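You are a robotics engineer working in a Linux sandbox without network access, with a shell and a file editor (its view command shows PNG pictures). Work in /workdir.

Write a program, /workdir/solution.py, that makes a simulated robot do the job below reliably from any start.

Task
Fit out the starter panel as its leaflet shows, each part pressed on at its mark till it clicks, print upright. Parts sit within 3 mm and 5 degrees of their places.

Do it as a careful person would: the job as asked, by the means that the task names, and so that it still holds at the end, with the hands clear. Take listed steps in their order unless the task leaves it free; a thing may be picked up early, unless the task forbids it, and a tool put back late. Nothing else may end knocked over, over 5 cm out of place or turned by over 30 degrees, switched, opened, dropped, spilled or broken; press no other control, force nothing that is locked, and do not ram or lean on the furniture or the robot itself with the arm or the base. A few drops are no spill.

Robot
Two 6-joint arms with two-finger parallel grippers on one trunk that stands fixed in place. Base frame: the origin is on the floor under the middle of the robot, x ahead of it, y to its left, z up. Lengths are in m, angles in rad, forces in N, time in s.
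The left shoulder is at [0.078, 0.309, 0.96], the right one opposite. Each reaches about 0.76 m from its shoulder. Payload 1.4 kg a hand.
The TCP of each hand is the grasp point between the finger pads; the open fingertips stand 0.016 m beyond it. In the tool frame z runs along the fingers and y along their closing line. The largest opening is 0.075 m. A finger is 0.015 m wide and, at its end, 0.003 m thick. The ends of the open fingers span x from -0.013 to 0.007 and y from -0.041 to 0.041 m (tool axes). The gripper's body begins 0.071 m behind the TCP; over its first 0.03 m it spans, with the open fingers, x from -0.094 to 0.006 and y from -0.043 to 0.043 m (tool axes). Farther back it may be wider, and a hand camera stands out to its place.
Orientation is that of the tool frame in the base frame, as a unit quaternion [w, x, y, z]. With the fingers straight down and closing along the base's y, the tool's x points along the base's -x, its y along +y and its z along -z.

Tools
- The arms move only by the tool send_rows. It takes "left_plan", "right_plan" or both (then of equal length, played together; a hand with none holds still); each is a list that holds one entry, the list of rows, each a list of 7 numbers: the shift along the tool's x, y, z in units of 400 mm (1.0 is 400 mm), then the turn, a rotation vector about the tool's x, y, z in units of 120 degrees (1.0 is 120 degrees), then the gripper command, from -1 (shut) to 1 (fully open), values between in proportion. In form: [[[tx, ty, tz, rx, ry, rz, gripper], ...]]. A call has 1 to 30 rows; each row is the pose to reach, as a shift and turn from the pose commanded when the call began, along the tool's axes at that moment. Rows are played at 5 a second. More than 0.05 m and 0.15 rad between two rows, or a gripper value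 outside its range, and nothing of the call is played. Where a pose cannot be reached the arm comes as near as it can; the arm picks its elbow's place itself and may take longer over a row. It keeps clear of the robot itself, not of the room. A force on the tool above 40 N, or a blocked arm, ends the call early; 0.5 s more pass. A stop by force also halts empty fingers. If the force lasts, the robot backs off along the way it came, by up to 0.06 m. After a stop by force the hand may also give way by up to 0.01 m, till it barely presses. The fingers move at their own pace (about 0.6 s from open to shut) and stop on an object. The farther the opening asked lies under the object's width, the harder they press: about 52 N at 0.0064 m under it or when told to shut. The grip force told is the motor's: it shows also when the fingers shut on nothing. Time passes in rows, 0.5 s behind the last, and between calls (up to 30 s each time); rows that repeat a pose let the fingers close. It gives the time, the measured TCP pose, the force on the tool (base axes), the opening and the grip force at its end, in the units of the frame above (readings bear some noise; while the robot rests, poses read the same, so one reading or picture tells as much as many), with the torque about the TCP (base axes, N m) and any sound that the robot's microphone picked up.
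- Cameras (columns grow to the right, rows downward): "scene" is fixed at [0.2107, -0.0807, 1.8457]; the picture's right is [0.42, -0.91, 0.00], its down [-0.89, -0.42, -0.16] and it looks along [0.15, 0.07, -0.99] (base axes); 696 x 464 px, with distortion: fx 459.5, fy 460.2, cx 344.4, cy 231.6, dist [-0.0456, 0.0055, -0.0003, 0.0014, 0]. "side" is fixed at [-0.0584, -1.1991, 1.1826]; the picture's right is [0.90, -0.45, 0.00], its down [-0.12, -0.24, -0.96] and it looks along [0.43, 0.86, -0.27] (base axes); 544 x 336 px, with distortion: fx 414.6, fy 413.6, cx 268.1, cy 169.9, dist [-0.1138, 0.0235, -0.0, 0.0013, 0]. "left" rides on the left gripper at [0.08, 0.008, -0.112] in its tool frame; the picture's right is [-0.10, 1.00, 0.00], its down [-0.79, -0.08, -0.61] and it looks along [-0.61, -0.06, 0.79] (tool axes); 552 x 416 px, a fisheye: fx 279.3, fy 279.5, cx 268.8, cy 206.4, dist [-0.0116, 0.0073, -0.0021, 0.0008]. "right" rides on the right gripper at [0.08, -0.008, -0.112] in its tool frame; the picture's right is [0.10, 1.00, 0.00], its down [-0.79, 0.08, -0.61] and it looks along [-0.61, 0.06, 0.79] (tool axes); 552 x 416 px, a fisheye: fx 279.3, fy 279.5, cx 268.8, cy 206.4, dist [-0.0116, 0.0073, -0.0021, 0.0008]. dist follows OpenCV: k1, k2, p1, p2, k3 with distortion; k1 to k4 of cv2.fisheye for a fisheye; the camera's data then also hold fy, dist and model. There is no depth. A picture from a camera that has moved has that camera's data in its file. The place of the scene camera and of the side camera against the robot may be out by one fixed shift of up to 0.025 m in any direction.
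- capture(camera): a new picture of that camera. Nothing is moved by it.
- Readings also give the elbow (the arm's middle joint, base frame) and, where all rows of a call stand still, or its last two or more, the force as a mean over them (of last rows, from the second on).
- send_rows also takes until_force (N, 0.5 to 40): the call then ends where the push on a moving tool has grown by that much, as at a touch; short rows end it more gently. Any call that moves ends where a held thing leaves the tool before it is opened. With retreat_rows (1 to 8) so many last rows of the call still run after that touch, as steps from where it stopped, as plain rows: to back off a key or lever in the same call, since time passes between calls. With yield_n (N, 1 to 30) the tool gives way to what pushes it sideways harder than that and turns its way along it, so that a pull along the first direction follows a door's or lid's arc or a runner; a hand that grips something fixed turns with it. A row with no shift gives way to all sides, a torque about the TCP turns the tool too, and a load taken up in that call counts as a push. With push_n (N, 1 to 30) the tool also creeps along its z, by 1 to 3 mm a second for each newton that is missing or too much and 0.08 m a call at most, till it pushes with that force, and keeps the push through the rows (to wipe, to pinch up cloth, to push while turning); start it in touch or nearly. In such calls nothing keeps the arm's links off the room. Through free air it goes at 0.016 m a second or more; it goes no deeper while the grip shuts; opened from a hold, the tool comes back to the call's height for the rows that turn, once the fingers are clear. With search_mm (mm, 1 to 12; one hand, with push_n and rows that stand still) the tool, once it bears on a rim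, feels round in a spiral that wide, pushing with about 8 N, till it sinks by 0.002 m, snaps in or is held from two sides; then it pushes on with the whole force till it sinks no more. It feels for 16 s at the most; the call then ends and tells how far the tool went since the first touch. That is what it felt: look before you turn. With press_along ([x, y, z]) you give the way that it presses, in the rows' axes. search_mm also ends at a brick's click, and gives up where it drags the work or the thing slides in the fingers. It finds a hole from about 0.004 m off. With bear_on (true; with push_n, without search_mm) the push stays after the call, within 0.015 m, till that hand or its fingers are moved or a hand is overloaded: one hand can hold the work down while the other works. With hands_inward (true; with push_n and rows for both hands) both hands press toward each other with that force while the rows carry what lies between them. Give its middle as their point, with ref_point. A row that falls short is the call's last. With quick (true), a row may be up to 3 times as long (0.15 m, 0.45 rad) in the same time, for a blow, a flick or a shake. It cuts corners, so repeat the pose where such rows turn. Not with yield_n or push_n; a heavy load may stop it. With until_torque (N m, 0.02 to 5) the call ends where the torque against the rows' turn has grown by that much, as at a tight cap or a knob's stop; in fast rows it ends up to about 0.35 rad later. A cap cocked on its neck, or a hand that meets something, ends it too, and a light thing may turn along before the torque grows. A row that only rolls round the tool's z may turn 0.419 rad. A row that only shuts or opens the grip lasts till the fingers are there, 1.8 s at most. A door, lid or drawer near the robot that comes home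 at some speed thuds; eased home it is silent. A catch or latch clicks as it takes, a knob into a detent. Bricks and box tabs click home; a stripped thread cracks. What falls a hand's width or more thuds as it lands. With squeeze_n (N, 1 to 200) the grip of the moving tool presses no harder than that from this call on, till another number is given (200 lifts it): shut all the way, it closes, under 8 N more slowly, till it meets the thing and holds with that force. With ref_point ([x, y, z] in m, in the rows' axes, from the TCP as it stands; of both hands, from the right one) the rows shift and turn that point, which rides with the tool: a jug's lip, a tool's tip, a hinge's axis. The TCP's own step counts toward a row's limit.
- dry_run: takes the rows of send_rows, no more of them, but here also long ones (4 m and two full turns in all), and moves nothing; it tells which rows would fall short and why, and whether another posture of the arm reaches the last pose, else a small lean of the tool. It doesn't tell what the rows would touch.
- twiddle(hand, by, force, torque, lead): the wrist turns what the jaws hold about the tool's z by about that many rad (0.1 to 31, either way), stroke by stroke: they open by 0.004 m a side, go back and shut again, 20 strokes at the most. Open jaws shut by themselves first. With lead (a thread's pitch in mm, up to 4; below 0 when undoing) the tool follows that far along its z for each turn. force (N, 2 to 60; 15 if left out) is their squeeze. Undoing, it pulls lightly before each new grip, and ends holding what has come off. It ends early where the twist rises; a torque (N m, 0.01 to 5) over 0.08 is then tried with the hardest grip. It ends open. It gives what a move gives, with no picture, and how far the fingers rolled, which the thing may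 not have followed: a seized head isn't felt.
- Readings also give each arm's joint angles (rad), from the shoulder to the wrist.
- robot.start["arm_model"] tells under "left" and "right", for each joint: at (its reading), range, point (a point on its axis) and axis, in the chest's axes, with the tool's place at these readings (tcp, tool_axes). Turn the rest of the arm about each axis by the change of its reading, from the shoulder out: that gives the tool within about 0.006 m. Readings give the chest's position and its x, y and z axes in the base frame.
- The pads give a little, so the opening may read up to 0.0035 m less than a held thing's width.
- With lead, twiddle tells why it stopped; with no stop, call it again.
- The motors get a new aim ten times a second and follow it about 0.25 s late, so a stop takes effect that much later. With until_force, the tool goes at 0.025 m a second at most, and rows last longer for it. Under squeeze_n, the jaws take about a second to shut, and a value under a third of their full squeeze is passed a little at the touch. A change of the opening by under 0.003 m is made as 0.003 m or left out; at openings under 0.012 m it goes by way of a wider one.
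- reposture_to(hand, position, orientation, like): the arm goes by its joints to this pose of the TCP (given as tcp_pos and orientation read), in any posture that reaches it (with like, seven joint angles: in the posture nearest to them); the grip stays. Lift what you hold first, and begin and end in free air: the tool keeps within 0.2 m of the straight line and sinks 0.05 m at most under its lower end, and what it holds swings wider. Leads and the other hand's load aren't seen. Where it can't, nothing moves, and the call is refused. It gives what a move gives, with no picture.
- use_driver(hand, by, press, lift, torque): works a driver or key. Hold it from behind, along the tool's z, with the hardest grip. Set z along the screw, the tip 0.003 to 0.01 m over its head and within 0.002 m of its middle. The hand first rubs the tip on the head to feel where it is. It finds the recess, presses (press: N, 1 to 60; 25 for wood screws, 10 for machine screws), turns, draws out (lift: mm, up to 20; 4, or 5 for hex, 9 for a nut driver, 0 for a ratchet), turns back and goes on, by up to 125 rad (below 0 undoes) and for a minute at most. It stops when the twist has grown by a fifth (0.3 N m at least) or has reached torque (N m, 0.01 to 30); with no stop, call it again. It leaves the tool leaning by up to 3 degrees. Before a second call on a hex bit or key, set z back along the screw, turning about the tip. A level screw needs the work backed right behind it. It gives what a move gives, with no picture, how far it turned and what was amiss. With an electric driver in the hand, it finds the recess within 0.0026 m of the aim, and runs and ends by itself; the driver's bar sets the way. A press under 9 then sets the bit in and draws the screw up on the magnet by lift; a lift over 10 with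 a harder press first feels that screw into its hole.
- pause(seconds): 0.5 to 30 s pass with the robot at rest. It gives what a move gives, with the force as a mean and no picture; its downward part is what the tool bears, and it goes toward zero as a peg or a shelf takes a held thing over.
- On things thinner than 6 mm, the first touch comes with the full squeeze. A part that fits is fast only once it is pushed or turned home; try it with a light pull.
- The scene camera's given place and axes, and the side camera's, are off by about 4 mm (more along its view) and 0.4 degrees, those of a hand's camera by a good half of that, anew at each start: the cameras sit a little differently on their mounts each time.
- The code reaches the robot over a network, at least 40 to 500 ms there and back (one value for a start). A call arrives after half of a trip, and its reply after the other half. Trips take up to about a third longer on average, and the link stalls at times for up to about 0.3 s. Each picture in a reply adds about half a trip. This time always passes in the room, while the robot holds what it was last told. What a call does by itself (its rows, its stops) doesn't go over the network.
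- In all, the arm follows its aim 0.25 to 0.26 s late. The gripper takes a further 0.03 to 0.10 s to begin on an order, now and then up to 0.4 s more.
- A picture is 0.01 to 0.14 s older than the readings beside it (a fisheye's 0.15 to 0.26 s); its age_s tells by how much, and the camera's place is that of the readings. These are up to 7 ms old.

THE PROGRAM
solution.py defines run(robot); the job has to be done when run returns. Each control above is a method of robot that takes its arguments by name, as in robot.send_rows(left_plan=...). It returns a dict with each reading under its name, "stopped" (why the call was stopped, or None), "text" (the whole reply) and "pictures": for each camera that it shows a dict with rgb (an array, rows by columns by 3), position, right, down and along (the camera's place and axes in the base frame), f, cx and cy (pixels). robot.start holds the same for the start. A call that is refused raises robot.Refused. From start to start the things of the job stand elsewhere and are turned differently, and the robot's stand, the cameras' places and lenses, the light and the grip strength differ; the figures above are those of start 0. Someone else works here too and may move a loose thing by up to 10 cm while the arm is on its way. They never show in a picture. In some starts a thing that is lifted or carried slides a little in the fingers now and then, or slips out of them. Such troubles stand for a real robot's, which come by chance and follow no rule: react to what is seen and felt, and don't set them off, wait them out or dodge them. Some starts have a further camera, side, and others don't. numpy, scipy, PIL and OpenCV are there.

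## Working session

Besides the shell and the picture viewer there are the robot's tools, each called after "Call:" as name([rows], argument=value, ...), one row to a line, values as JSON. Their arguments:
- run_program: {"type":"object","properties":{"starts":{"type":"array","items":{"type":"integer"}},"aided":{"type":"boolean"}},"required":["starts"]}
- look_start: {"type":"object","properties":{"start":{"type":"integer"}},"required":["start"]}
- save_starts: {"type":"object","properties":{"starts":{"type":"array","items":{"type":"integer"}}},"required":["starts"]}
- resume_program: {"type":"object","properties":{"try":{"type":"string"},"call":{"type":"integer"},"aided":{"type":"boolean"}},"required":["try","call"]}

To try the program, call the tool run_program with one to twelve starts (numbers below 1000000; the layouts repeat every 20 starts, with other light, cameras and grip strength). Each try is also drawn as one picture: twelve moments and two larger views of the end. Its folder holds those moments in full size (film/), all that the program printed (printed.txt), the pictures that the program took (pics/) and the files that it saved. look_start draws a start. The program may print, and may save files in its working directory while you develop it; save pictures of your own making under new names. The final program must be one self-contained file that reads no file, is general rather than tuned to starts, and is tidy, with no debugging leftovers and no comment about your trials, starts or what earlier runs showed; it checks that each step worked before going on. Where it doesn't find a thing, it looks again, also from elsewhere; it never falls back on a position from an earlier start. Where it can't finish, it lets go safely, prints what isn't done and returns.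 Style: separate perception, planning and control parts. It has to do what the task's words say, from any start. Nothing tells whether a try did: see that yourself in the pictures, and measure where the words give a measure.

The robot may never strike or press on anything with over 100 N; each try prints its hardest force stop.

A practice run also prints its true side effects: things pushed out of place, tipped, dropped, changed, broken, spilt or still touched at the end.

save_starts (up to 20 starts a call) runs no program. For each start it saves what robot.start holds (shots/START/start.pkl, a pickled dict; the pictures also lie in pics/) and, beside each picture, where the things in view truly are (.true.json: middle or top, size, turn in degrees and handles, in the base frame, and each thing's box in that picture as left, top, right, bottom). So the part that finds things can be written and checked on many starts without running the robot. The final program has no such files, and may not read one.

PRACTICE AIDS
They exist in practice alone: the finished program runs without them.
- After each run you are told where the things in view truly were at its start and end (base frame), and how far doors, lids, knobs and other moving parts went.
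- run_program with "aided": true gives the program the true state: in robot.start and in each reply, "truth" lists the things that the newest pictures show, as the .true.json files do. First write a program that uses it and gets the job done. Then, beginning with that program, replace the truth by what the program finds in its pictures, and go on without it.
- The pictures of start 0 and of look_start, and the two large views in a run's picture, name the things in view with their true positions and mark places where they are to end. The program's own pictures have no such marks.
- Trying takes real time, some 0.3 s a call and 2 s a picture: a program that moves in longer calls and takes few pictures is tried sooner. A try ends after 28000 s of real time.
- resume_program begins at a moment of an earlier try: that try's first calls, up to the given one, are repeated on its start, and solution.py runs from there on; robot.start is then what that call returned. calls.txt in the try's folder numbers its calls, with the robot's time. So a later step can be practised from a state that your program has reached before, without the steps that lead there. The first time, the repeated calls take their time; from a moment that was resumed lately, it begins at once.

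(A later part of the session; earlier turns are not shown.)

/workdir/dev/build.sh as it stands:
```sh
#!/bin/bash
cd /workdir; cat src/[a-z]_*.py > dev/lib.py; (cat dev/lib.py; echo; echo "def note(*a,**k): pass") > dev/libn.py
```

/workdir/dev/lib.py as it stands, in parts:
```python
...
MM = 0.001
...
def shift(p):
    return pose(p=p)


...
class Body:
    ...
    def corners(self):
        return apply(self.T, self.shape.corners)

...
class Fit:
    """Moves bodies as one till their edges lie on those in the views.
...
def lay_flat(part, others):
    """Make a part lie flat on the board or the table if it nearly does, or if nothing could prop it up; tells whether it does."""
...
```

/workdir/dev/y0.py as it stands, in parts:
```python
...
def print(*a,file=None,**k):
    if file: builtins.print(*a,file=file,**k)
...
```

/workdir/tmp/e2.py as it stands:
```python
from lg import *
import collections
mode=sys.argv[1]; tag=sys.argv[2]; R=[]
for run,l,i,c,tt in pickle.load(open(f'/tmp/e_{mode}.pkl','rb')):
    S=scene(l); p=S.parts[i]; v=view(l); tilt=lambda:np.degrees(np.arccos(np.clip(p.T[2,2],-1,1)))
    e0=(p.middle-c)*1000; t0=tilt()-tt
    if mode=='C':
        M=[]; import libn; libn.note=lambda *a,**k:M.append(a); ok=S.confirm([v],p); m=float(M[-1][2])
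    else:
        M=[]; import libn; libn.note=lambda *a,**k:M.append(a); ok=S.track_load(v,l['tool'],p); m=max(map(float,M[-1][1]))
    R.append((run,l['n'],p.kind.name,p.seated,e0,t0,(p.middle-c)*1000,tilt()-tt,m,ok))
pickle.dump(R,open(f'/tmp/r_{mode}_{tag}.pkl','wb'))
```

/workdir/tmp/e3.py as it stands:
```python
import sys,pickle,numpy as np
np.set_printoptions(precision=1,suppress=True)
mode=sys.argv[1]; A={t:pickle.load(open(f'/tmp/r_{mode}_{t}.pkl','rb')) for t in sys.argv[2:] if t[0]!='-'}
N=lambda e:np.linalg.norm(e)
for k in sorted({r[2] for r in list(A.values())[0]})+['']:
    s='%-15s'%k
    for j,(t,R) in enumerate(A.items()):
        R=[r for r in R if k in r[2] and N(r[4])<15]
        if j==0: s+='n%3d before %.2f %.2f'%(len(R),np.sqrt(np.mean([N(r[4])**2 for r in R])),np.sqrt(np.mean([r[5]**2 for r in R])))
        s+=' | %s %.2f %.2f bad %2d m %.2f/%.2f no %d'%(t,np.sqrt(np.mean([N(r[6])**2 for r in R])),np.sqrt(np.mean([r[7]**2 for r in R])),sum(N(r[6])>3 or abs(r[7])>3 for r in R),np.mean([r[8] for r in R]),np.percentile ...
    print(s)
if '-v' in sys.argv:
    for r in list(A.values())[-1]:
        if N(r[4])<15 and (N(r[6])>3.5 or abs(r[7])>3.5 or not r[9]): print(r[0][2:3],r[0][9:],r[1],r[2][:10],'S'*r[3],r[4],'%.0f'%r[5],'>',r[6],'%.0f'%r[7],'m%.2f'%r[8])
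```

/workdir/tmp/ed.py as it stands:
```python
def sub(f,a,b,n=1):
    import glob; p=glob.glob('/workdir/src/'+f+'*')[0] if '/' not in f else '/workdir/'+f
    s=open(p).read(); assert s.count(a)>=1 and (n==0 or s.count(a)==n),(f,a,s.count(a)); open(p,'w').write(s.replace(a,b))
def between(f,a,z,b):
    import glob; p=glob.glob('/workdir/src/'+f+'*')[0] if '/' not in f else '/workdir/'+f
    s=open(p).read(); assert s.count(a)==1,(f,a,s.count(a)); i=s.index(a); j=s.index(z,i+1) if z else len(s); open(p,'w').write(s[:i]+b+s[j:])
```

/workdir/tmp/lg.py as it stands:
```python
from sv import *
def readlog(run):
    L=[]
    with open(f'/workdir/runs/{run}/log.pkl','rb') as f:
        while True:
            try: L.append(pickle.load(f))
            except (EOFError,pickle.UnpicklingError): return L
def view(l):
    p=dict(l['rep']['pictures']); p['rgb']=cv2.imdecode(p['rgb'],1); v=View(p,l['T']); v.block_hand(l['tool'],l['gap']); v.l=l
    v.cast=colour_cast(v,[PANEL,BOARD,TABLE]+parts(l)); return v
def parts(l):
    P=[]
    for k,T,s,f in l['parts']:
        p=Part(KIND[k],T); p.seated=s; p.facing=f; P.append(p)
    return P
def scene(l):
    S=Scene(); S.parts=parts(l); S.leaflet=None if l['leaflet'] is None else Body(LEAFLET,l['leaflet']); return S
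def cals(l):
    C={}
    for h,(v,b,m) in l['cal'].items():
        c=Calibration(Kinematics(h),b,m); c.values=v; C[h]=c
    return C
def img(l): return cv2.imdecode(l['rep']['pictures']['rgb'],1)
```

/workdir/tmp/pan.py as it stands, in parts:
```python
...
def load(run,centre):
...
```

```bash
cd /workdir; cat src/e_vision.py
```

```text
# =============================================================================
# Perception: pictures, and fitting the models' edges to them
# =============================================================================

class View:
    """One picture with its lens, its camera's pose in the world and its usable pixels."""

    def __init__(self, picture, T):
        self.rgb = np.asarray(picture["rgb"], np.float32)
        self.T = T
        self.fisheye = picture.get("model") == "fisheye"
        self.focal = np.array([picture["f"], picture.get("fy", picture["f"])])
        self.centre = np.array([picture["cx"], picture["cy"]])
        self.dist = np.array(picture.get("dist", np.zeros(5)), float)
        self.usable = np.zeros(self.rgb.shape[:2], np.uint8)
        self.usable[2:-2, 2:-2] = 1
        if self.fisheye:
            rows, columns = np.indices(self.usable.shape)
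            self.usable[np.hypot(columns - self.centre[0], rows - self.centre[1]) > 0.97 * self.focal[0]] = 0

    @property
    def eye(self):
        return self.T[:3, 3]

    def project(self, points):
        x, y, z = np.moveaxis((points - self.eye) @ self.T[:3, :3], -1, 0)
        k = self.dist
        if self.fisheye:
            r = np.hypot(x, y) + 1e-12
            t = np.minimum(np.arctan2(r, z), 1.6)
            s = t * t
            scale = t * (1 + s * (k[0] + s * (k[1] + s * (k[2] + s * k[3])))) / r
            u, v = x * scale, y * scale
        else:
            z = np.maximum(z, 0.5 * np.hypot(x, y) + 1e-9)
            x, y = x / z, y / z
            s = x * x + y * y
            scale = 1 + s * (k[0] + s * (k[1] + s * k[4]))
            u = x * scale + 2 * k[2] * x * y + k[3] * (s + 2 * x * x)
            v = y * scale + k[2] * (s + 2 * y * y) + 2 * k[3] * x * y
        return np.stack([u, v], -1) * self.focal + self.centre

    def rays(self, pixels):
        K = np.array([[self.focal[0], 0, self.centre[0]], [0, self.focal[1], self.centre[1]], [0, 0, 1]])
        undistort = cv2.fisheye.undistortPoints if self.fisheye else cv2.undistortPoints
        flat = undistort(np.array(pixels, float).reshape(-1, 1, 2), K, self.dist)[:, 0]
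        return unit(np.c_[flat, np.ones(len(flat))]) @ self.T[:3, :3].T

    def sees(self, points):
        return lookup(self.usable, self.project(points)) > 0

    def block(self, corners, margin=2):
        """Rule out the pixels that a convex solid with these corners covers."""
        share = np.linspace(0, 1, 7)[:, None, None, None]
        pixels = self.project((corners[:, None] * share + corners[None] * (1 - share)).reshape(-1, 3))
        hull = cv2.convexHull(pixels.round().astype(np.int32))
        cv2.fillConvexPoly(self.usable, hull, 0)
        cv2.polylines(self.usable, [hull], True, 0, 2 * margin)

    def block_hand(self, tool, gap):
        for side in SIDES:
            for corners in finger_corners(side, gap):
                self.block(apply(tool, corners))
        self.block(apply(tool, np.where(CORNER_SIGNS, (7, 65, -62), (-94, -65, -140)) * MM))


def lookup(image, pixels):
    """Nearest-pixel values; places beyond the picture read its border."""
    columns = np.clip(pixels[..., 0] + 0.5, 0, image.shape[1] - 1).astype(int)
    rows = np.clip(pixels[..., 1] + 0.5, 0, image.shape[0] - 1).astype(int)
    return image[rows, columns]


class Outline:
    """The edge samples of some bodies that one view shows, and the contrast due at each."""

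    STEP = 0.5

    def __init__(self, view, bodies, others):
        self.view = view
        points = np.vstack([apply(b.T, b.shape.edge_points) for b in bodies])
        tangents = np.vstack([b.shape.edge_tangents @ b.T[:3, :3].T for b in bodies])
        printed = np.concatenate([b.shape.edge_printed for b in bodies])
        everything = list(bodies) + list(others)
        reach = np.linalg.norm(points - view.eye, axis=1)
        rays = (points - view.eye) / reach[:, None]
        across = np.cross(rays, tangents)
        length = np.linalg.norm(across, axis=1)
        keep = np.flatnonzero(view.sees(points) & (length > 0.25))
        keep = keep[cast(everything, view.eye, rays[keep], True)[0] > reach[keep] - 1.2 * MM]
        self.points, self.tangents, self.printed = points[keep], tangents[keep], printed[keep]
        aside = unit(across[keep]) * 1.3 / view.focal[0]
        (_, before, _), (_, after, _) = (cast(everything, view.eye, unit(rays[keep] + s * aside)) for s in (-1, 1))
        known = (np.minimum(before, after) >= 0) & (np.maximum(before, after) != PAINT["unknown"])
        contrast = np.log((PAINT_RGB[after] + 15) / (PAINT_RGB[before] + 15)) * known[:, None]
        brightness = contrast.mean(1)
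        hue = contrast - brightness[:, None]
        self.brighter = np.sign(brightness) * (np.abs(brightness) > 0.75)
        self.hue = unit(hue) * (np.linalg.norm(hue, axis=1, keepdims=True) > 0.2)
        self.weight = length[keep] * np.where((before != after) | self.printed, 1.0, 0.5)

    def measure(self, G, frame, reach):
        """With the bodies moved by G: how each sample shifts across its edge (pixels) for a twist
        about `frame`, and the edge strength (0 to 1) in steps across it, up to `reach` pixels."""
        view = self.view
        points, tangents = apply(G, self.points), self.tangents @ G[:3, :3].T
        across = unit(np.cross(points - view.eye, tangents))
        pixels, ahead, beside = view.project(np.array([points, points + 1e-4 * tangents, points + 1e-4 * across]))
        along = unit(ahead - pixels)
        normal = along[:, ::-1] * (1, -1)
        gain = ((beside - pixels) * normal).sum(1, keepdims=True) / 1e-4
        normal = normal * np.sign(gain)
        push = (np.abs(gain) * across) @ frame[:3, :3]
        jacobian = np.c_[push, np.cross(apply(inverse(frame), points), push)]

        offsets = np.arange(-reach - 3, reach + 3.01, self.STEP)
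        grid = pixels[:, None] + normal[:, None] * offsets[:, None]
        profile = sum(cv2.remap(view.rgb, (grid + k * along[:, None]).astype(np.float32), None, cv2.INTER_LINEAR)
                      for k in (-1.2, 0, 1.2)) / 3
        taps = np.arange(-4, 5)
        kernel = taps * np.exp(-taps ** 2 / 5.0)
        slope = cv2.filter2D(profile, -1, (kernel / (kernel @ taps) / self.STEP)[None])
        slope /= cv2.blur(profile, (25, 1), borderType=cv2.BORDER_REPLICATE) + 15
        brightness = slope.mean(2)
        wrong_way = brightness * self.brighter[:, None] < 0
        strength = np.abs(brightness) * np.where(wrong_way, 0.15, 1.0)
        hue_change = np.einsum("nkc,nc->nk", slope, self.hue)
        strength = np.maximum(strength * np.where(self.hue.any(1), 0.5, 1.0)[:, None] + 1.2 * hue_change, 0)
        if self.printed.any():
            level = cv2.GaussianBlur(profile[self.printed].mean(2), (5, 1), 1.0) + 15
            rims = np.roll(level, 4, 1), np.roll(level, -4, 1)
            strength[self.printed] = np.maximum((rims[0] + rims[1] - np.abs(rims[0] - rims[1]) / 2) / 2 / level - 1, 0)
        strength = strength * lookup(view.usable, grid)
        return jacobian, (strength / (strength + 0.06))[:, 6:-6]

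    @classmethod
    def peaks(cls, strength, spread):
        """Offset and height of the most likely edge along each profile."""
        offsets = (np.arange(strength.shape[1]) - strength.shape[1] // 2)[1:-1] * cls.STEP
        left, middle, right = strength[:, :-2], strength[:, 1:-1], strength[:, 2:]
        crest = (middle >= left) & (middle > right)
        best = (middle ** 2 * crest * np.exp(-0.5 * (offsets / spread) ** 2)).argmax(1)
        left, middle, right, crest = (a[np.arange(len(best)), best] for a in (left, middle, right, crest))
        fraction = np.clip(0.5 * (left - right) / (left - 2 * middle + right - 1e-9), -1, 1)
        return offsets[best] + cls.STEP * fraction, middle * crest


class Fit:
    """Moves bodies as one till their edges lie on those in the views.

    `doubt` is how far they may be out, as the deviations or the covariance of a twist about `frame`.
    Afterwards G is the motion in the world, `match` the share of the edges that were found and
    `information` what the edges tell about the twist."""

    def __init__(self, views, bodies, others, frame, doubt):
        self.frame = frame
        self.root = np.diag(doubt) if np.ndim(doubt) == 1 else np.linalg.cholesky(doubt)
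        self.prior = np.linalg.inv(self.root @ self.root.T)
        self.twist, self.information = np.zeros(6), np.zeros((6, 6))
        self.match = self.support = 0.0
        for searching in (True, False):
            moved = [Body(b.shape, self.G @ b.T) for b in bodies]
            self.traced_at = self.G
            self.outlines = [o for o in (Outline(v, moved, others) for v in views) if len(o.points) > 5]
            if not self.outlines:
                return
            self.weight = np.concatenate([o.weight for o in self.outlines])
            if searching:
                self._search()
            for spread in (3.0, 2.0) if searching else (1.5, 1.0):
                self._refine(spread)

    @property
    def G(self):
        return self.frame @ from_twist(self.twist) @ inverse(self.frame)

    @property
    def covariance(self):
        return np.linalg.inv(self.information + self.prior)

    def _measure(self, reach):
        results = [o.measure(self.G @ inverse(self.traced_at), self.frame, reach) for o in self.outlines]
        return np.vstack([r[0] for r in results]), np.vstack([r[1] for r in results])

    def _search(self):
        """Random search over the whole range of doubt, so that nearby wrong edges don't trap the fit."""
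        doubt = np.percentile(np.linalg.norm(self._measure(1)[0] @ self.root, axis=1), 80)
        if doubt < 1:
            return
        reach = int(min(2.5 * doubt + 2, 36))
        jacobian, strength = self._measure(reach)
        pick = slice(None, None, len(jacobian) // 300 + 1)
        jacobian, strength, weight = jacobian[pick] @ self.root, strength[pick], self.weight[pick]
        random = np.random.default_rng(0)
        best = np.zeros((1, 6))
        for scale in (1.0, 0.5, 0.25, 0.12):
            blur = max(0.6, 0.3 * scale * min(doubt, 12)) / Outline.STEP
            soft = cv2.dilate(strength.astype(np.float32) ** 2, np.ones((1, 2 * int(blur / 2) + 1)))
            soft = cv2.GaussianBlur(soft, (6 * int(blur) + 1, 1), blur)
            soft[:, [0, -1]] = 0
            trials = np.vstack([best, best[random.integers(len(best), size=500)] + scale * random.normal(size=(500, 6))])
            index = np.clip((trials @ jacobian.T + reach) / Outline.STEP + 0.5, 0, soft.shape[1] - 1).astype(int)
            score = soft[np.arange(len(soft)), index] @ weight / weight.sum() - 0.003 * (trials ** 2).sum(1)
            best = trials[np.argsort(-score)[:10]]
        self.twist = self.root @ best[0]

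    def _refine(self, spread):
        jacobian, strength = self._measure(int(2 * spread + 1))
        offsets, height = Outline.peaks(strength, spread)
        trust = self.weight * np.clip((height - 0.12) / 0.3, 0, 1)
        noise = 0.4 ** 2 * max(3.0, trust.sum() / 60)
        step = np.zeros(6)
        for _ in range(4):
            weight = trust / (1 + ((offsets - jacobian @ step) / (0.6 * spread)) ** 2) ** 2 / noise
            self.information = jacobian.T @ (weight[:, None] * jacobian)
            step = self.covariance @ (jacobian.T @ (weight * offsets) - self.prior @ self.twist)
        self.twist = to_twist(from_twist(step) @ from_twist(self.twist))
        self.support = trust @ np.exp(-0.5 * ((offsets - jacobian @ step) / 0.7) ** 2)
        self.match = self.support / self.weight.sum()
```

```bash
cd /workdir/tmp; export OPENBLAS_NUM_THREADS=1; (time python e2.py C n2) 2>&1 | grep real & (time python e2.py H n2) 2>&1 | grep real; wait; python e3.py C old n2 -v | cut -c1-150; python e3.py H old n2
```

```text
real	0m30.540s
real	0m32.735s
blue terminal  n 55 before 1.44 1.86 | old 1.19 0.47 bad  1 m 0.74/0.56 no 0 | n2 1.19 0.47 bad  1 m 0.74/0.56 no 0
contact block  n 21 before 1.39 0.61 | old 1.50 0.33 bad  2 m 0.77/0.64 no 0 | n2 1.50 0.33 bad  2 m 0.77/0.64 no 0
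contactor      n 27 before 0.99 0.61 | old 0.76 0.29 bad  0 m 0.81/0.73 no 0 | n2 0.76 0.29 bad  0 m 0.81/0.73 no 0
end stop       n103 before 2.06 8.92 | old 2.30 8.90 bad  9 m 0.76/0.57 no 2 | n2 2.28 8.89 bad  9 m 0.76/0.58 no 2
green terminal n 50 before 1.19 0.69 | old 1.49 0.30 bad  3 m 0.70/0.58 no 0 | n2 1.49 0.30 bad  3 m 0.70/0.58 no 0
grey terminal  n171 before 1.37 1.55 | old 1.32 1.39 bad  4 m 0.72/0.57 no 6 | n2 1.32 1.39 bad  4 m 0.72/0.57 no 6
narrow breaker n 56 before 0.88 0.55 | old 0.88 0.35 bad  0 m 0.73/0.62 no 0 | n2 0.88 0.35 bad  0 m 0.73/0.62 no 0
orange relay   n 33 before 2.35 0.72 | old 2.00 0.58 bad  5 m 0.58/0.32 no 6 | n2 1.66 0.40 bad  2 m 0.68/0.52 no 1
overload relay n 33 before 0.99 0.67 | old 0.76 0.35 bad  0 m 0.74/0.68 no 0 | n2 0.76 0.35 bad  0 m 0.74/0.68 no 0
relay socket   n 48 before 1.47 0.67 | old 1.17 0.44 bad  0 m 0.77/0.64 no 0 | n2 1.17 0.44 bad  0 m 0.77/0.64 no 0
timer          n 84 before 1.85 1.39 | old 1.20 0.59 bad  1 m 0.76/0.64 no 0 | n2 1.67 1.17 bad  5 m 0.74/0.62 no 4
wide breaker   n 58 before 1.36 1.52 | old 0.95 0.35 bad  0 m 0.77/0.64 no 0 | n2 1.26 1.47 bad  1 m 0.76/0.63 no 1
               n739 before 1.55 3.53 | old 1.44 3.41 bad 25 m 0.74/0.58 no 14 | n2 1.49 3.44 bad 27 m 0.74/0.59 no 14
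4 41 276 timer  [-0.1  0.2 -0.8] 1 > [-0.2 -1.  -1.3] 4 m0.82
4 41 539 grey termi  [ 2.8 -0.8 -0. ] -0 > [ 3.6 -1.7  0.2] 0 m0.68
4 42 477 end stop  [-0.6  2.2 -0.3] 0 > [-1.4  3.7 -0.1] 0 m0.66
4 42 694 grey termi S [-0.5  0.   0.3] -2 > [-0.5  0.   0.3] -2 m0.00
4 42 1002 end stop  [-1.3 -6.7 -7.8] -20 > [-1.3 -6.7 -7.8] -20 m0.28
4 42 1066 end stop  [ 2.4  0.3 -0.6] -0 > [ 3.6  0.6 -0.3] -0 m0.81
4 44 182 timer  [-2.2  1.5 -4.8] -2 > [-2.2  1.5 -4.8] -2 m0.33
4 44 371 end stop  [-3.5  0.3  0.1] 0 > [-4.1  0.6  0.3] 0 m0.57
4 44 533 grey termi S [-0.6  0.   0.3] 0 > [-0.6  0.   0.3] 0 m0.00
4 44 755 green term  [-3.3  0.5 -0.1] -0 > [-5.4  1.   0.2] -0 m0.74
4 45 203 timer  [-2.   1.  -5.1] 9 > [-2.   1.  -5.1] 9 m0.36
4 45 344 end stop  [-10.3  -3.2   7.4] -88 > [-10.3  -3.2   7.4] -88 m0.38
4 45 609 grey termi S [0.3 0.  0.3] -1 > [0.3 0.  0.3] -1 m0.00
4 45 757 blue termi  [ 1. -0. -4.] -2 > [ 1.  -1.2 -3.6] -1 m0.85
4 45 964 contact bl  [ 1.1  0.5 -1.2] -2 > [ 1.   2.8 -2. ] -1 m0.80
4 45 1214 orange rel  [-2.7 -2.9 -1.2] 1 > [-2.7 -2.9 -1.2] 1 m0.39
4 47 215 timer  [-1.2  2.  -4.9] -2 > [-1.2  2.  -4.9] -2 m0.39
4 47 714 grey termi S [-0.4  0.   0.3] -1 > [-0.4  0.   0.3] -1 m0.00
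4 47 739 grey termi  [-1.4  0.4 -0.1] -0 > [-3.5  0.9 -0.2] -0 m0.84
4 47 836 grey termi  [ 0.4 -7.2 -7. ] -18 > [ 0.4 -7.2 -7. ] -18 m0.38
4 47 931 green term  [-2.7  0.4 -0.3] -0 > [-3.5  0.9  0.1] -0 m0.76
3 20 77 wide break  [ 0.3  3.6 -5.5] -11 > [ 0.3  3.6 -5.5] -11 m0.27
3 4 217 timer  [-0.9  2.8 -4.9] -2 > [-0.9  2.8 -4.9] -2 m0.36
3 4 511 end stop  [-0.1 -0.4  0.1] -0 > [-4.5  0.  -0. ] -0 m0.72
3 4 513 end stop  [-4.5  0.  -0. ] -0 > [-5.4  0.4  0.3] 0 m0.56
3 4 715 grey termi S [-0.8  0.   0.3] -1 > [-0.8  0.   0.3] -1 m0.00
blue terminal  n 65 before 2.08 1.04 | old 2.05 1.41 bad 12 m 0.83/0.77 no 0 | n2 2.08 1.06 bad 10 m 0.83/0.77 no 0
contact block  n 20 before 1.65 0.54 | old 1.44 0.66 bad  1 m 0.87/0.83 no 0 | n2 1.48 0.62 bad  1 m 0.87/0.82 no 0
contactor      n 36 before 0.93 0.46 | old 0.84 0.44 bad  0 m 0.84/0.81 no 0 | n2 0.84 0.44 bad  0 m 0.84/0.81 no 0
end stop       n 63 before 2.00 2.37 | old 2.15 2.83 bad  9 m 0.90/0.79 no 0 | n2 2.53 3.67 bad 10 m 0.87/0.78 no 0
green terminal n 73 before 1.99 0.89 | old 1.91 0.93 bad  9 m 0.86/0.76 no 0 | n2 1.92 0.81 bad 10 m 0.86/0.76 no 0
grey terminal  n166 before 1.65 0.89 | old 1.39 3.75 bad  9 m 0.78/0.68 no 4 | n2 1.37 3.60 bad  6 m 0.78/0.68 no 4
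narrow breaker n 75 before 1.33 0.47 | old 1.28 0.49 bad  2 m 0.76/0.68 no 0 | n2 1.28 0.45 bad  2 m 0.76/0.68 no 0
orange relay   n 32 before 2.73 5.02 | old 3.07 5.66 bad 16 m 0.88/0.77 no 0 | n2 2.83 4.97 bad 12 m 0.88/0.78 no 0
overload relay n 43 before 1.09 0.47 | old 0.91 0.47 bad  0 m 0.78/0.72 no 0 | n2 0.91 0.47 bad  0 m 0.77/0.72 no 0
relay socket   n 72 before 1.50 1.04 | old 1.57 1.06 bad  4 m 0.82/0.39 no 4 | n2 1.52 1.03 bad  5 m 0.82/0.39 no 4
timer          n 65 before 1.96 0.93 | old 1.28 0.61 bad  2 m 0.77/0.66 no 0 | n2 1.26 0.48 bad  2 m 0.77/0.67 no 0
wide breaker   n 35 before 2.30 2.70 | old 2.39 2.25 bad  3 m 0.78/0.71 no 1 | n2 2.37 2.24 bad  3 m 0.78/0.70 no 1
               n745 before 1.79 1.57 | old 1.70 2.42 bad 67 m 0.81/0.69 no 9 | n2 1.72 2.38 bad 61 m 0.81/0.69 no 9
```

```bash
cd /workdir/tmp; cat e4.py; python - <<'EOF'
from lg import *
for run,l,i,c,tt in pickle.load(open('/tmp/e_C.pkl','rb')):
    if (run[-2:],l['n']) in (('44',182),('47',215),('20',77),('42',1002),('47',836),('45',344)):
        p=parts(l)[i]; print(run,l['n'],p.kind.name,p.middle*1000,c*1000,tt,p.T[2,:3],p.corners[:,2].min()*1000)
EOF
```

```text
from lg import *
ims=[];lab=[]
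mode=sys.argv[1]; want=sys.argv[2:]
for run,l,i,c,tt in pickle.load(open(f'/tmp/e_{mode}.pkl','rb')):
    if f"{run[9:]}-{l['n']}" not in want: continue
    S=scene(l); p=S.parts[i]; v=view(l); others=S.backdrop(p)
    if mode=='C':
        q=copy.copy(p); m=verify([v],q,others,1,.15); f=Fit([v],[q],nearby(q,others),shift(q.middle),np.full(6,1e-4)); print(l['n'],'%.2f match %.2f paint %.2f overlap %.1f'%(m,f.match,paint_match([v],q,others),overlap(q,others)*1000),(q.middle-c)*1000)
    else: q=p; S.track_load(v,l['tool'],q)
    u=v.project(q.middle).astype(int); crop=(u[0]-48,u[1]-48,96,96)
    ims+=[overlay(v,[q],others,crop,4),cv2.resize(img(l)[crop[1]:crop[1]+96,crop[0]:crop[0]+96],None,fx=4,fy=4,interpolation=cv2.INTER_CUBIC)]; lab+=[l['n']]*2
mont(ims,4,labels=lab)
014_start42 1002 end stop [ 292.66 -111.72    8.4 ] [ 294.  -105.    16.2] 20 [ 0. -0.  1.] -7.833802145014527
014_start44 182 timer [-402.19   45.54   -5.65] [-400.    44.    -0.8] 92 [ 1. -0. -0.] -16.66789665176642
014_start45 344 end stop [211.69 -83.17   4.58] [222.  -80.   -2.8] 90 [ 0.01 -0.03  1.  ] -12.456296978586495
014_start47 215 timer [-402.22   24.04   -5.72] [-401.    22.    -0.8] 92 [ 1. -0. -0.] -16.703699678029444
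014_start47 836 grey terminal [-297.65  -31.2    13.24] [-298.   -24.    20.2] 18 [-0. -0.  1.] -7.864002730964713
013_start20 77 wide breaker [-196.66  158.59    9.74] [-197.   155.    15.2] 101 [ 1.    0.01 -0.  ] -17.173705711741214
```

```bash
cd /workdir/tmp; python - <<'EOF'
from ed import *
between('g_finding','        if part.seated or lay_flat(part, others):','        part.T = fit.G @ part.T\n        if fit.match < 0.3','''        height, tilt = (0.7 * MM, 0.02) if part.seated or lay_flat(part, others) else (3 * MM, 0.1)
        fit = Fit(views, [part], others, shift(part.middle), scale * np.array([2 * MM, 2 * MM, height, tilt, tilt, 0.07]))
''')
EOF
bash ../dev/build.sh; export OPENBLAS_NUM_THREADS=1; python e2.py C n3; python e3.py C old n3 | tail -13 | cut -c1-150; python e3.py H old n2 -v | tail -n +14 | cut -c1-100 | grep -v "grey\|green\|blue"
```

```text
blue terminal  n 55 before 1.44 1.86 | old 1.19 0.47 bad  1 m 0.74/0.56 no 0 | n3 1.19 0.47 bad  1 m 0.74/0.56 no 0
contact block  n 21 before 1.39 0.61 | old 1.50 0.33 bad  2 m 0.77/0.64 no 0 | n3 1.50 0.33 bad  2 m 0.77/0.64 no 0
contactor      n 27 before 0.99 0.61 | old 0.76 0.29 bad  0 m 0.81/0.73 no 0 | n3 0.76 0.29 bad  0 m 0.81/0.73 no 0
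end stop       n103 before 2.06 8.92 | old 2.30 8.90 bad  9 m 0.76/0.57 no 2 | n3 2.28 8.89 bad  9 m 0.76/0.58 no 2
green terminal n 50 before 1.19 0.69 | old 1.49 0.30 bad  3 m 0.70/0.58 no 0 | n3 1.49 0.30 bad  3 m 0.70/0.58 no 0
grey terminal  n171 before 1.37 1.55 | old 1.32 1.39 bad  4 m 0.72/0.57 no 6 | n3 1.32 1.39 bad  4 m 0.72/0.57 no 6
narrow breaker n 56 before 0.88 0.55 | old 0.88 0.35 bad  0 m 0.73/0.62 no 0 | n3 0.88 0.35 bad  0 m 0.73/0.62 no 0
orange relay   n 33 before 2.35 0.72 | old 2.00 0.58 bad  5 m 0.58/0.32 no 6 | n3 1.66 0.40 bad  2 m 0.68/0.52 no 1
overload relay n 33 before 0.99 0.67 | old 0.76 0.35 bad  0 m 0.74/0.68 no 0 | n3 0.76 0.35 bad  0 m 0.74/0.68 no 0
relay socket   n 48 before 1.47 0.67 | old 1.17 0.44 bad  0 m 0.77/0.64 no 0 | n3 1.17 0.44 bad  0 m 0.77/0.64 no 0
timer          n 84 before 1.85 1.39 | old 1.20 0.59 bad  1 m 0.76/0.64 no 0 | n3 1.20 0.59 bad  1 m 0.76/0.64 no 0
wide breaker   n 58 before 1.36 1.52 | old 0.95 0.35 bad  0 m 0.77/0.64 no 0 | n3 0.95 0.35 bad  0 m 0.77/0.64 no 0
               n739 before 1.55 3.53 | old 1.44 3.41 bad 25 m 0.74/0.58 no 14 | n3 1.41 3.40 bad 22 m 0.74/0.60 no 9
4 42 965 end stop  [-0.5 -0.  -0.3] -9 > [-0.5 -0.1 -0.3] -9 m0.68
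4 44 376 end stop  [-4.2  1.3  0.3] 0 > [-4.3  1.   1.1] 1 m0.84
4 44 1344 orange rel  [ 2.  -0.1  3.1] -4 > [ 1.  -0.6  3.9] 2 m0.88
4 44 1353 orange rel  [ 1.5 -0.3  3.2] 0 > [ 1.7 -0.2  3.3] 0 m0.93
4 45 335 end stop  [ 4.7 -0.6 -1.7] 9 > [ 8.5  0.1 -5.5] 19 m0.93
4 45 382 end stop  [ 3.6 -1.1 -1.7] 9 > [ 8.2 -1.1 -6. ] 19 m0.91
4 45 970 contact bl  [ 1.7  2.9 -1.7] -1 > [ 1.2  3.  -1.4] -1 m0.82
4 45 1170 orange rel  [-3.3  0.4 -4.4] 1 > [-2.8  0.4 -4.5] 0 m0.90
4 45 1203 orange rel  [1.3 1.1 5.2] -3 > [1.3 1.2 5.1] -4 m0.97
4 47 222 timer  [-2.7 -0.2  1.2] 1 > [-3.3 -0.   1.2] 0 m0.92
4 47 991 end stop  [ 1.4 -0.1 -0.7] -7 > [ 1.3  0.1 -0.8] -7 m0.65
4 47 1138 orange rel  [-3.1  0.4  2.2] -12 > [-3.4  0.3  2.2] -12 m0.89
4 47 1156 orange rel  [-1.8  0.5  1.2] -10 > [-2.1  0.5  1.2] -10 m0.89
4 47 1179 orange rel  [-3.1  0.6  2.1] -12 > [-3.3  0.6  2.1] -12 m0.88
4 47 1207 orange rel  [-3.7  1.   2.6] -11 > [-3.8  1.   2.6] -11 m0.89
4 47 1232 orange rel  [-3.5  0.4  2.2] -12 > [-3.7  0.5  2.2] -12 m0.89
4 47 1253 orange rel  [-3.2 -0.3  2. ] -11 > [-3.3 -0.2  1.9] -11 m0.92
3 20 102 wide break  [-1.5 -1.3  9. ] 13 > [-1.5 -1.3  9. ] 13 m0.18
3 20 105 wide break  [ 3.2  4.7 -0.6] 9 > [ 4.2  4.8 -3.3] 1 m0.77
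3 20 108 wide break  [3.  0.5 1.2] 1 > [3.4 0.7 0.6] -0 m0.80
3 20 548 relay sock  [ 0.4 -0.1  1.1] -5 > [-0.8 -0.1  0.5] -5 m0.74
3 4 203 narrow bre  [-2.7 -3.2 -3.6] 1 > [-2.5 -3.3 -3.8] 0 m0.69
3 4 397 relay sock  [ 0.2 -1.7 -1.2] 0 > [ 0.2 -1.7 -1.2] 0 m0.00
3 4 427 relay sock  [ 0.4 -1.3 -2. ] 1 > [ 0.4 -1.3 -2. ] 1 m0.00
3 4 458 relay sock  [ 1.1 -1.1 -1.7] 1 > [ 1.1 -1.1 -1.7] 1 m0.00
3 4 494 relay sock  [ 0.8 -0.4 -0.9] -1 > [ 0.8 -0.4 -0.9] -1 m0.00
3 4 520 end stop  [-4.2  1.1  0.3] -0 > [-4.2  0.8  1.2] 0 m0.89
3 4 542 end stop  [-1.2  2.4  4.7] -1 > [-1.4  2.3  4.8] -0 m0.87
```

```bash
cd /workdir/tmp; python e4.py H 47-1138 47-1207 45-335 47-991 45-1203 45-1170; cd ..; grep -n "STEP 15" -A12 runs/014_start47/out.txt | cut -c1-260 | head -30
```

```text
489:STEP 15 orange relay right press cost 13.4 at [395.9  25.1  -6.8] up [-1.  0. -0.] z [-0.4 -0.2 -0.9] pad [ 0.   0.  19.4] y [0. 1. 0.] # 1126 cpu 315 min 62
490-f2.4     #1129 m0.95 e1.6      confirm orange relay 0.85 moved 0.2 0.7
491-f1.3 1.2     #1131 m0.93 e2.0      confirm orange relay 0.77 moved 0.4 0.0
492-f0.4 0.5    gap 26.1 of 26.6
493-f2.4     #1135 m0.95 e1.3      load ['0.69', '0.79', '0.85'] [  -2.     0.     1.     0.9 -206.    -1.6]
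494-   then True 9.5 [41.8 72.  24.2] z [-0.7 -0.  -0.7]
495-f1.3     #1138 m0.73 e1.8      load ['0.88', '0.87', '0.91'] [-0.2  0.1  0.3 -0.7  7.   2.3]
496-      confirm relay socket 0.74 moved 1.4 0.5
497-   goal [ 1.2 -0.   0.   0.   0.   2.1] leeway inf
498-f3.3 3.2 2.9 0.8     #1142 m0.72 e0.9   at [ -0.3   0.5   1.2   7.3 -12.4   0.8] 1.4
499-f1.3 1.3 0.9 1.7 0.4     #1147 m0.71 e0.8   at [ 0.1  0.1  0.6  6.1 -3.5  5.8] 0.4
500-   low [-0.2 -0.1  7.9  3.4 -4.   6.4]
501-   F12 [-1.7 -1.8  9.8 -1.6  1.9 12.4]
--
552:STEP 15 orange relay left press cost 6.0 at [233.4 -31.6  12.6] up [-0. -0.  1.] z [ 0.3  0.  -1. ] pad [-5.7  0.  25.4] y [ 0. -1. -0.] # 1262 cpu 319 min 70
553-f2.3 f3.7     #1268 m0.98 e1.4      confirm orange relay 0.47 moved 2.0 0.5
554-f1.4 1.5     #1270 m0.98 e0.3      confirm orange relay 0.42 moved 0.4 1.0
555-f1.3 1.3    gap 26.0 of 26.6
556-f0.7     #1274 m0.96 e1.6      load ['0.76', '0.76', '0.75'] [ -0.1   0.1   0.1  -0.  -29.3   0.7]
557-   then True 3.4 [41.8 72.  24.2] z [ 0.2 -0.  -1. ]
558-f5.3     #1276 m0.87 e1.5      load ['0.75', '0.78', '0.80'] [-0.2 -0.  -0.   0.1 19.5  1.7]
559-      confirm relay socket 0.93 moved 1.8 0.1
560-   goal [-0.2 -0.1  0.   0.   0.  -7.1] leeway inf
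561-f1.2 1.3     #1278 m0.92 e0.6   at [ 0.7 -0.3 -0.4  0.  -1.9 -5.4] 0.9
562-f2.1 0.5     #1280 m0.86 e1.0   at [ 0.5 -0.2 -1.   2.6 -3.4 -1.1] 0.8
563-0.9 1.3 1.0 0.6     #1284 m0.89 e0.4   at [ -0.7  -0.   -1.1   3.9   2.1 -13.2] 0.7
564-   low [  0.4   0.4   5.9   1.2   0.3 -14.2]
```

View /workdir/tmp/a.png

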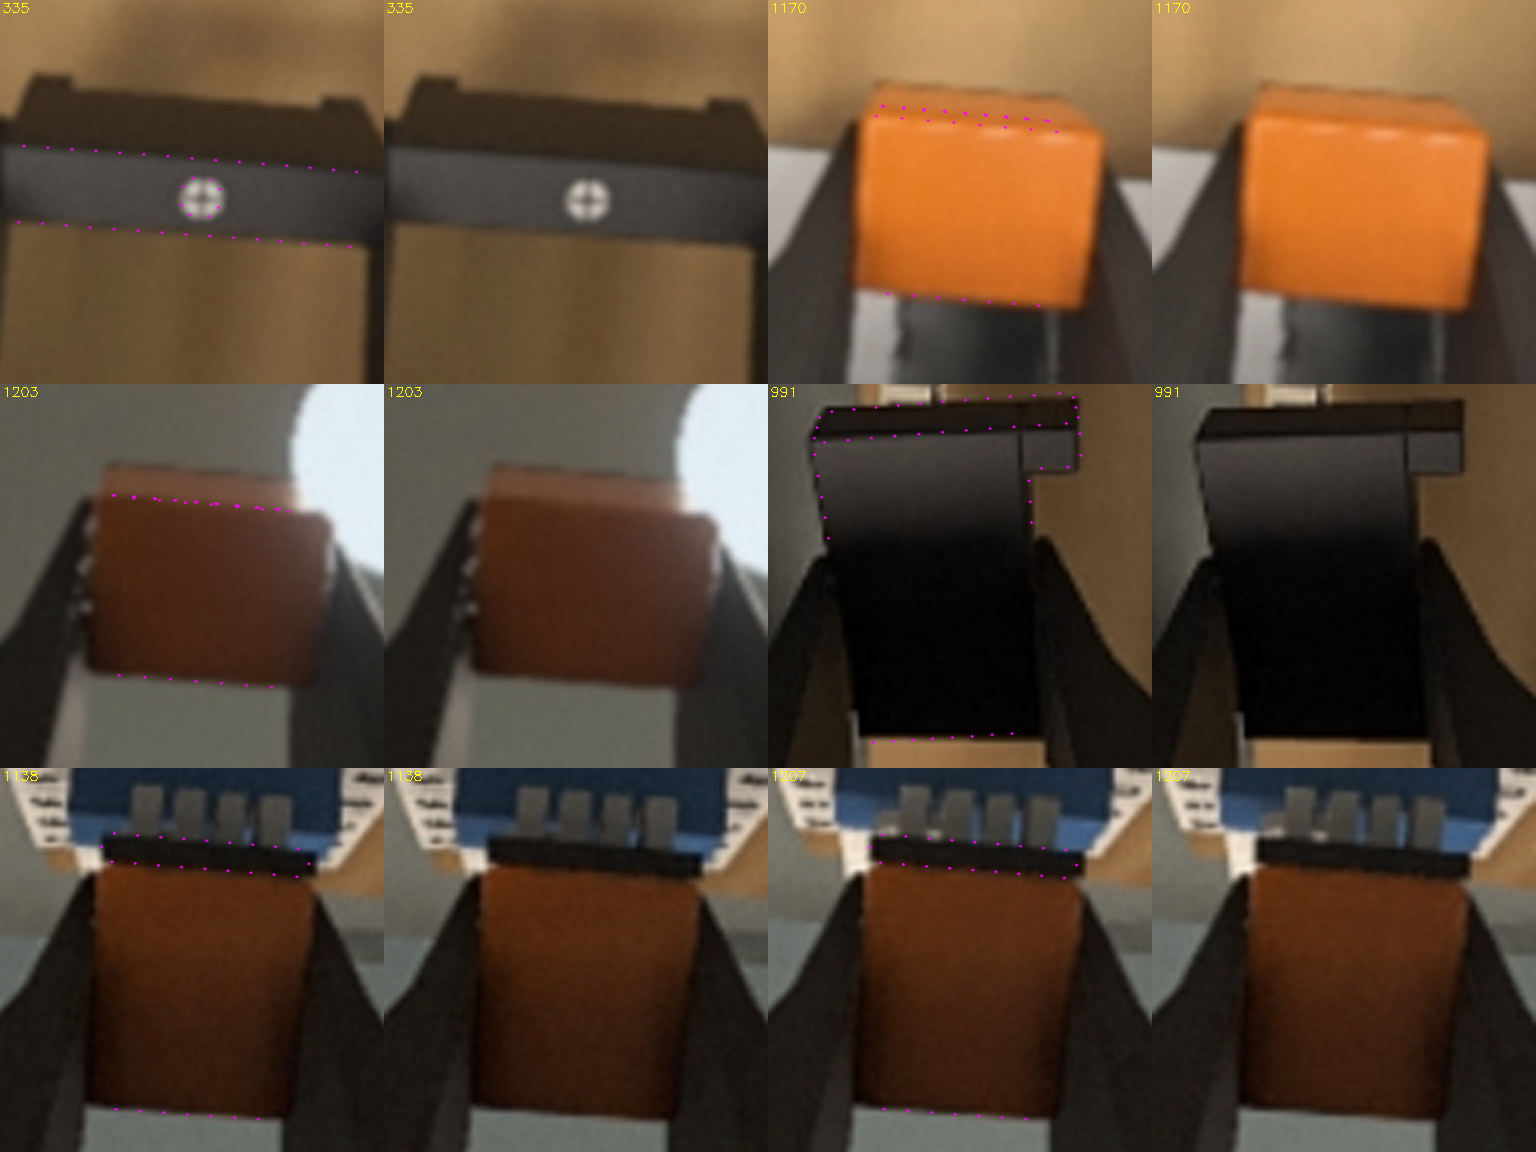

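```bash
cd /workdir/tmp; cat q15.py; python q15.py -b 014_start42 014_start44 | cut -c1-230 | head -70
```

```text
from lg import *
import q3,re
from q4 import world
# true traces of all insertion attempts
def rows(run):
    L=readlog(run); W=world(L); A=q3.attempts('/workdir/runs/'+run); out=[]
    for a in A:
        n=a['n']; step=STEPS[a['step']]; seat=step.seat; mid=apply(seat,step.kind.shape.middle); S=[]
        if n>=len(L): continue
        for l in L[n:n+9]:
            if l['n']>n and (l['kind']=='capture' or 'follow' in l): break
            tr=[t for t in l['rep'].get('truth',[]) if NAMES.get(t['name']) is step.kind]
            if not tr: break
            t=min(tr,key=lambda t:np.linalg.norm(apply(inverse(W),t['centre'])-mid)); d=(apply(inverse(W),t['centre'])-mid)*1000
            S.append((l,d,t.get('yaw'),t.get('tilt'),l['rep'].get('heard'),l['tq'].any()))
        out.append((a,S))
    return out
if __name__=='__main__':
  for run in [a for a in sys.argv[1:] if a[0]!='-']:
    print(run)
    for a,S in rows(run):
        if not S: continue
        k=[i for i,s in enumerate(S) if s[5]]
        first=(k[0] if k else len(S))-1
        last=[i for i,s in enumerate(S) if s[4]]; last=last[0] if last else (k[-1] if k else first)
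        if '-b' in sys.argv and a['ok']: continue
        print('%2d%s%d #%d z%.1f'%(a['step'],a['hand'],a['k'],a['n'],a['z'][0]),' '.join('%.1f,%.0f,%.0f'%tuple(s[1])+('*' if s[4] else '') for s in S[first:last+1]),'yaw %d t%s'%((S[last][2]%180)-90,S[last][3]),'' if a['ok'] else 'NO')
014_start42
 3L0 #363 z0.4 2.3,-1,7 2.3,-1,7 2.3,-0,7 2.3,-0,7 yaw -1 t2 NO
 7R0 #591 z-0.1 1.2,1,6 1.2,1,5 1.2,1,4 1.2,1,4 1.2,1,4 yaw -1 t1 NO
12R0 #855 z-0.7 1.7,-0,7 4.7,-0,-0 yaw -1 t2 NO
12R1 #865 z-0.7 0.7,-0,7 3.7,-0,-0 3.7,-0,-0 yaw 0 t2 NO
12R2 #878 z-0.7 1.7,-1,8 5.7,-0,-0 yaw 0 t2 NO
12R3 #897 z-0.7 1.7,-0,7 5.7,-0,-0 yaw 0 t2 NO
12R4 #909 z-0.7 1.7,1,7 4.7,-0,-0 yaw -1 t2 NO
014_start44
12R0 #766 z-0.7 0.7,-0,8 1.7,-0,3 2.7,-0,-0 2.7,-0,-0 2.7,-0,-0 yaw 0 t0 NO
12R1 #781 z-0.7 1.7,-0,7 4.7,-0,-0 4.7,-0,-0 4.7,-0,-0 4.7,-0,-0 yaw 0 t2 NO
12R2 #794 z-0.7 1.7,-0,7 4.7,-0,-0 4.7,-0,-0 4.7,-0,-0 4.7,-0,-0 yaw 0 t1 NO
12R3 #808 z-0.7 -0.3,-0,7 0.7,-0,4 2.7,-0,-0 2.7,-0,-0 2.7,-0,-0 yaw 0 t1 NO
12R4 #827 z-0.7 0.7,-0,8 4.7,-0,-0 4.7,-0,-0 4.7,-0,-0 4.7,-0,-0 yaw 0 t2 NO
12R0 #868 z-0.6 -0.3,-0,7 0.7,-0,3 2.7,-0,-0 2.7,-0,-0 2.7,-0,-0 yaw 0 t0 NO
12R1 #885 z-0.6 -0.3,-0,7 0.7,-0,3 1.7,-0,-0 1.7,-0,-0 1.7,-0,-0 yaw 0 t0 NO
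12R2 #906 z-0.6 1.7,-0,8 5.7,-0,-0 yaw 0 t2 NO
12R3 #925 z-0.6 -1.3,2,8 0.7,-0,3 1.7,-0,-0 2.7,-0,-0 2.7,-0,-0 yaw 0 t0 NO
12R4 #940 z-0.6 1.7,1,8 5.7,-0,-0 yaw -1 t2 NO
12R0 #982 z-0.6 0.7,-0,8 1.7,-0,4 3.7,-0,-0 3.7,-0,-0 3.7,-0,-0 yaw 0 t1 NO
12R1 #995 z-0.6 -1.3,-0,7 0.7,-0,3 1.7,-0,-0 1.7,-0,-0 1.7,-0,-0 yaw 0 t1 NO
12R2 #1010 z-0.6 -1.3,3,9 5.7,-0,-0 yaw 0 t1 NO
12R3 #1028 z-0.6 0.7,-0,7 0.7,-0,4 1.7,-0,-0 1.7,-0,-0 1.7,-0,-0 yaw 0 t1 NO
12R4 #1043 z-0.6 -0.3,-0,7 0.7,-0,3 1.7,-0,-0 1.7,-0,-0 1.7,-0,-0 yaw 0 t0 NO
12R0 #1090 z-0.6 -0.3,2,9 5.7,-0,-0 yaw 0 t2 NO
12R1 #1100 z-0.6 -1.3,-0,8 0.7,-0,3 1.7,-0,-0 1.7,-0,-0 1.7,-0,-0 yaw 0 t1 NO
12R2 #1118 z-0.6 0.7,-0,8 5.7,-0,-0 yaw 0 t2 NO
12R3 #1130 z-0.6 -0.3,-0,8 0.7,-0,3 1.7,-0,-0 1.7,-0,-0 1.7,-0,-0 yaw 0 t1 NO
12R4 #1148 z-0.6 0.7,-0,8 0.7,-0,3 2.7,-0,-0 2.7,-0,-0 2.7,-0,-0 yaw 0 t0 NO
```

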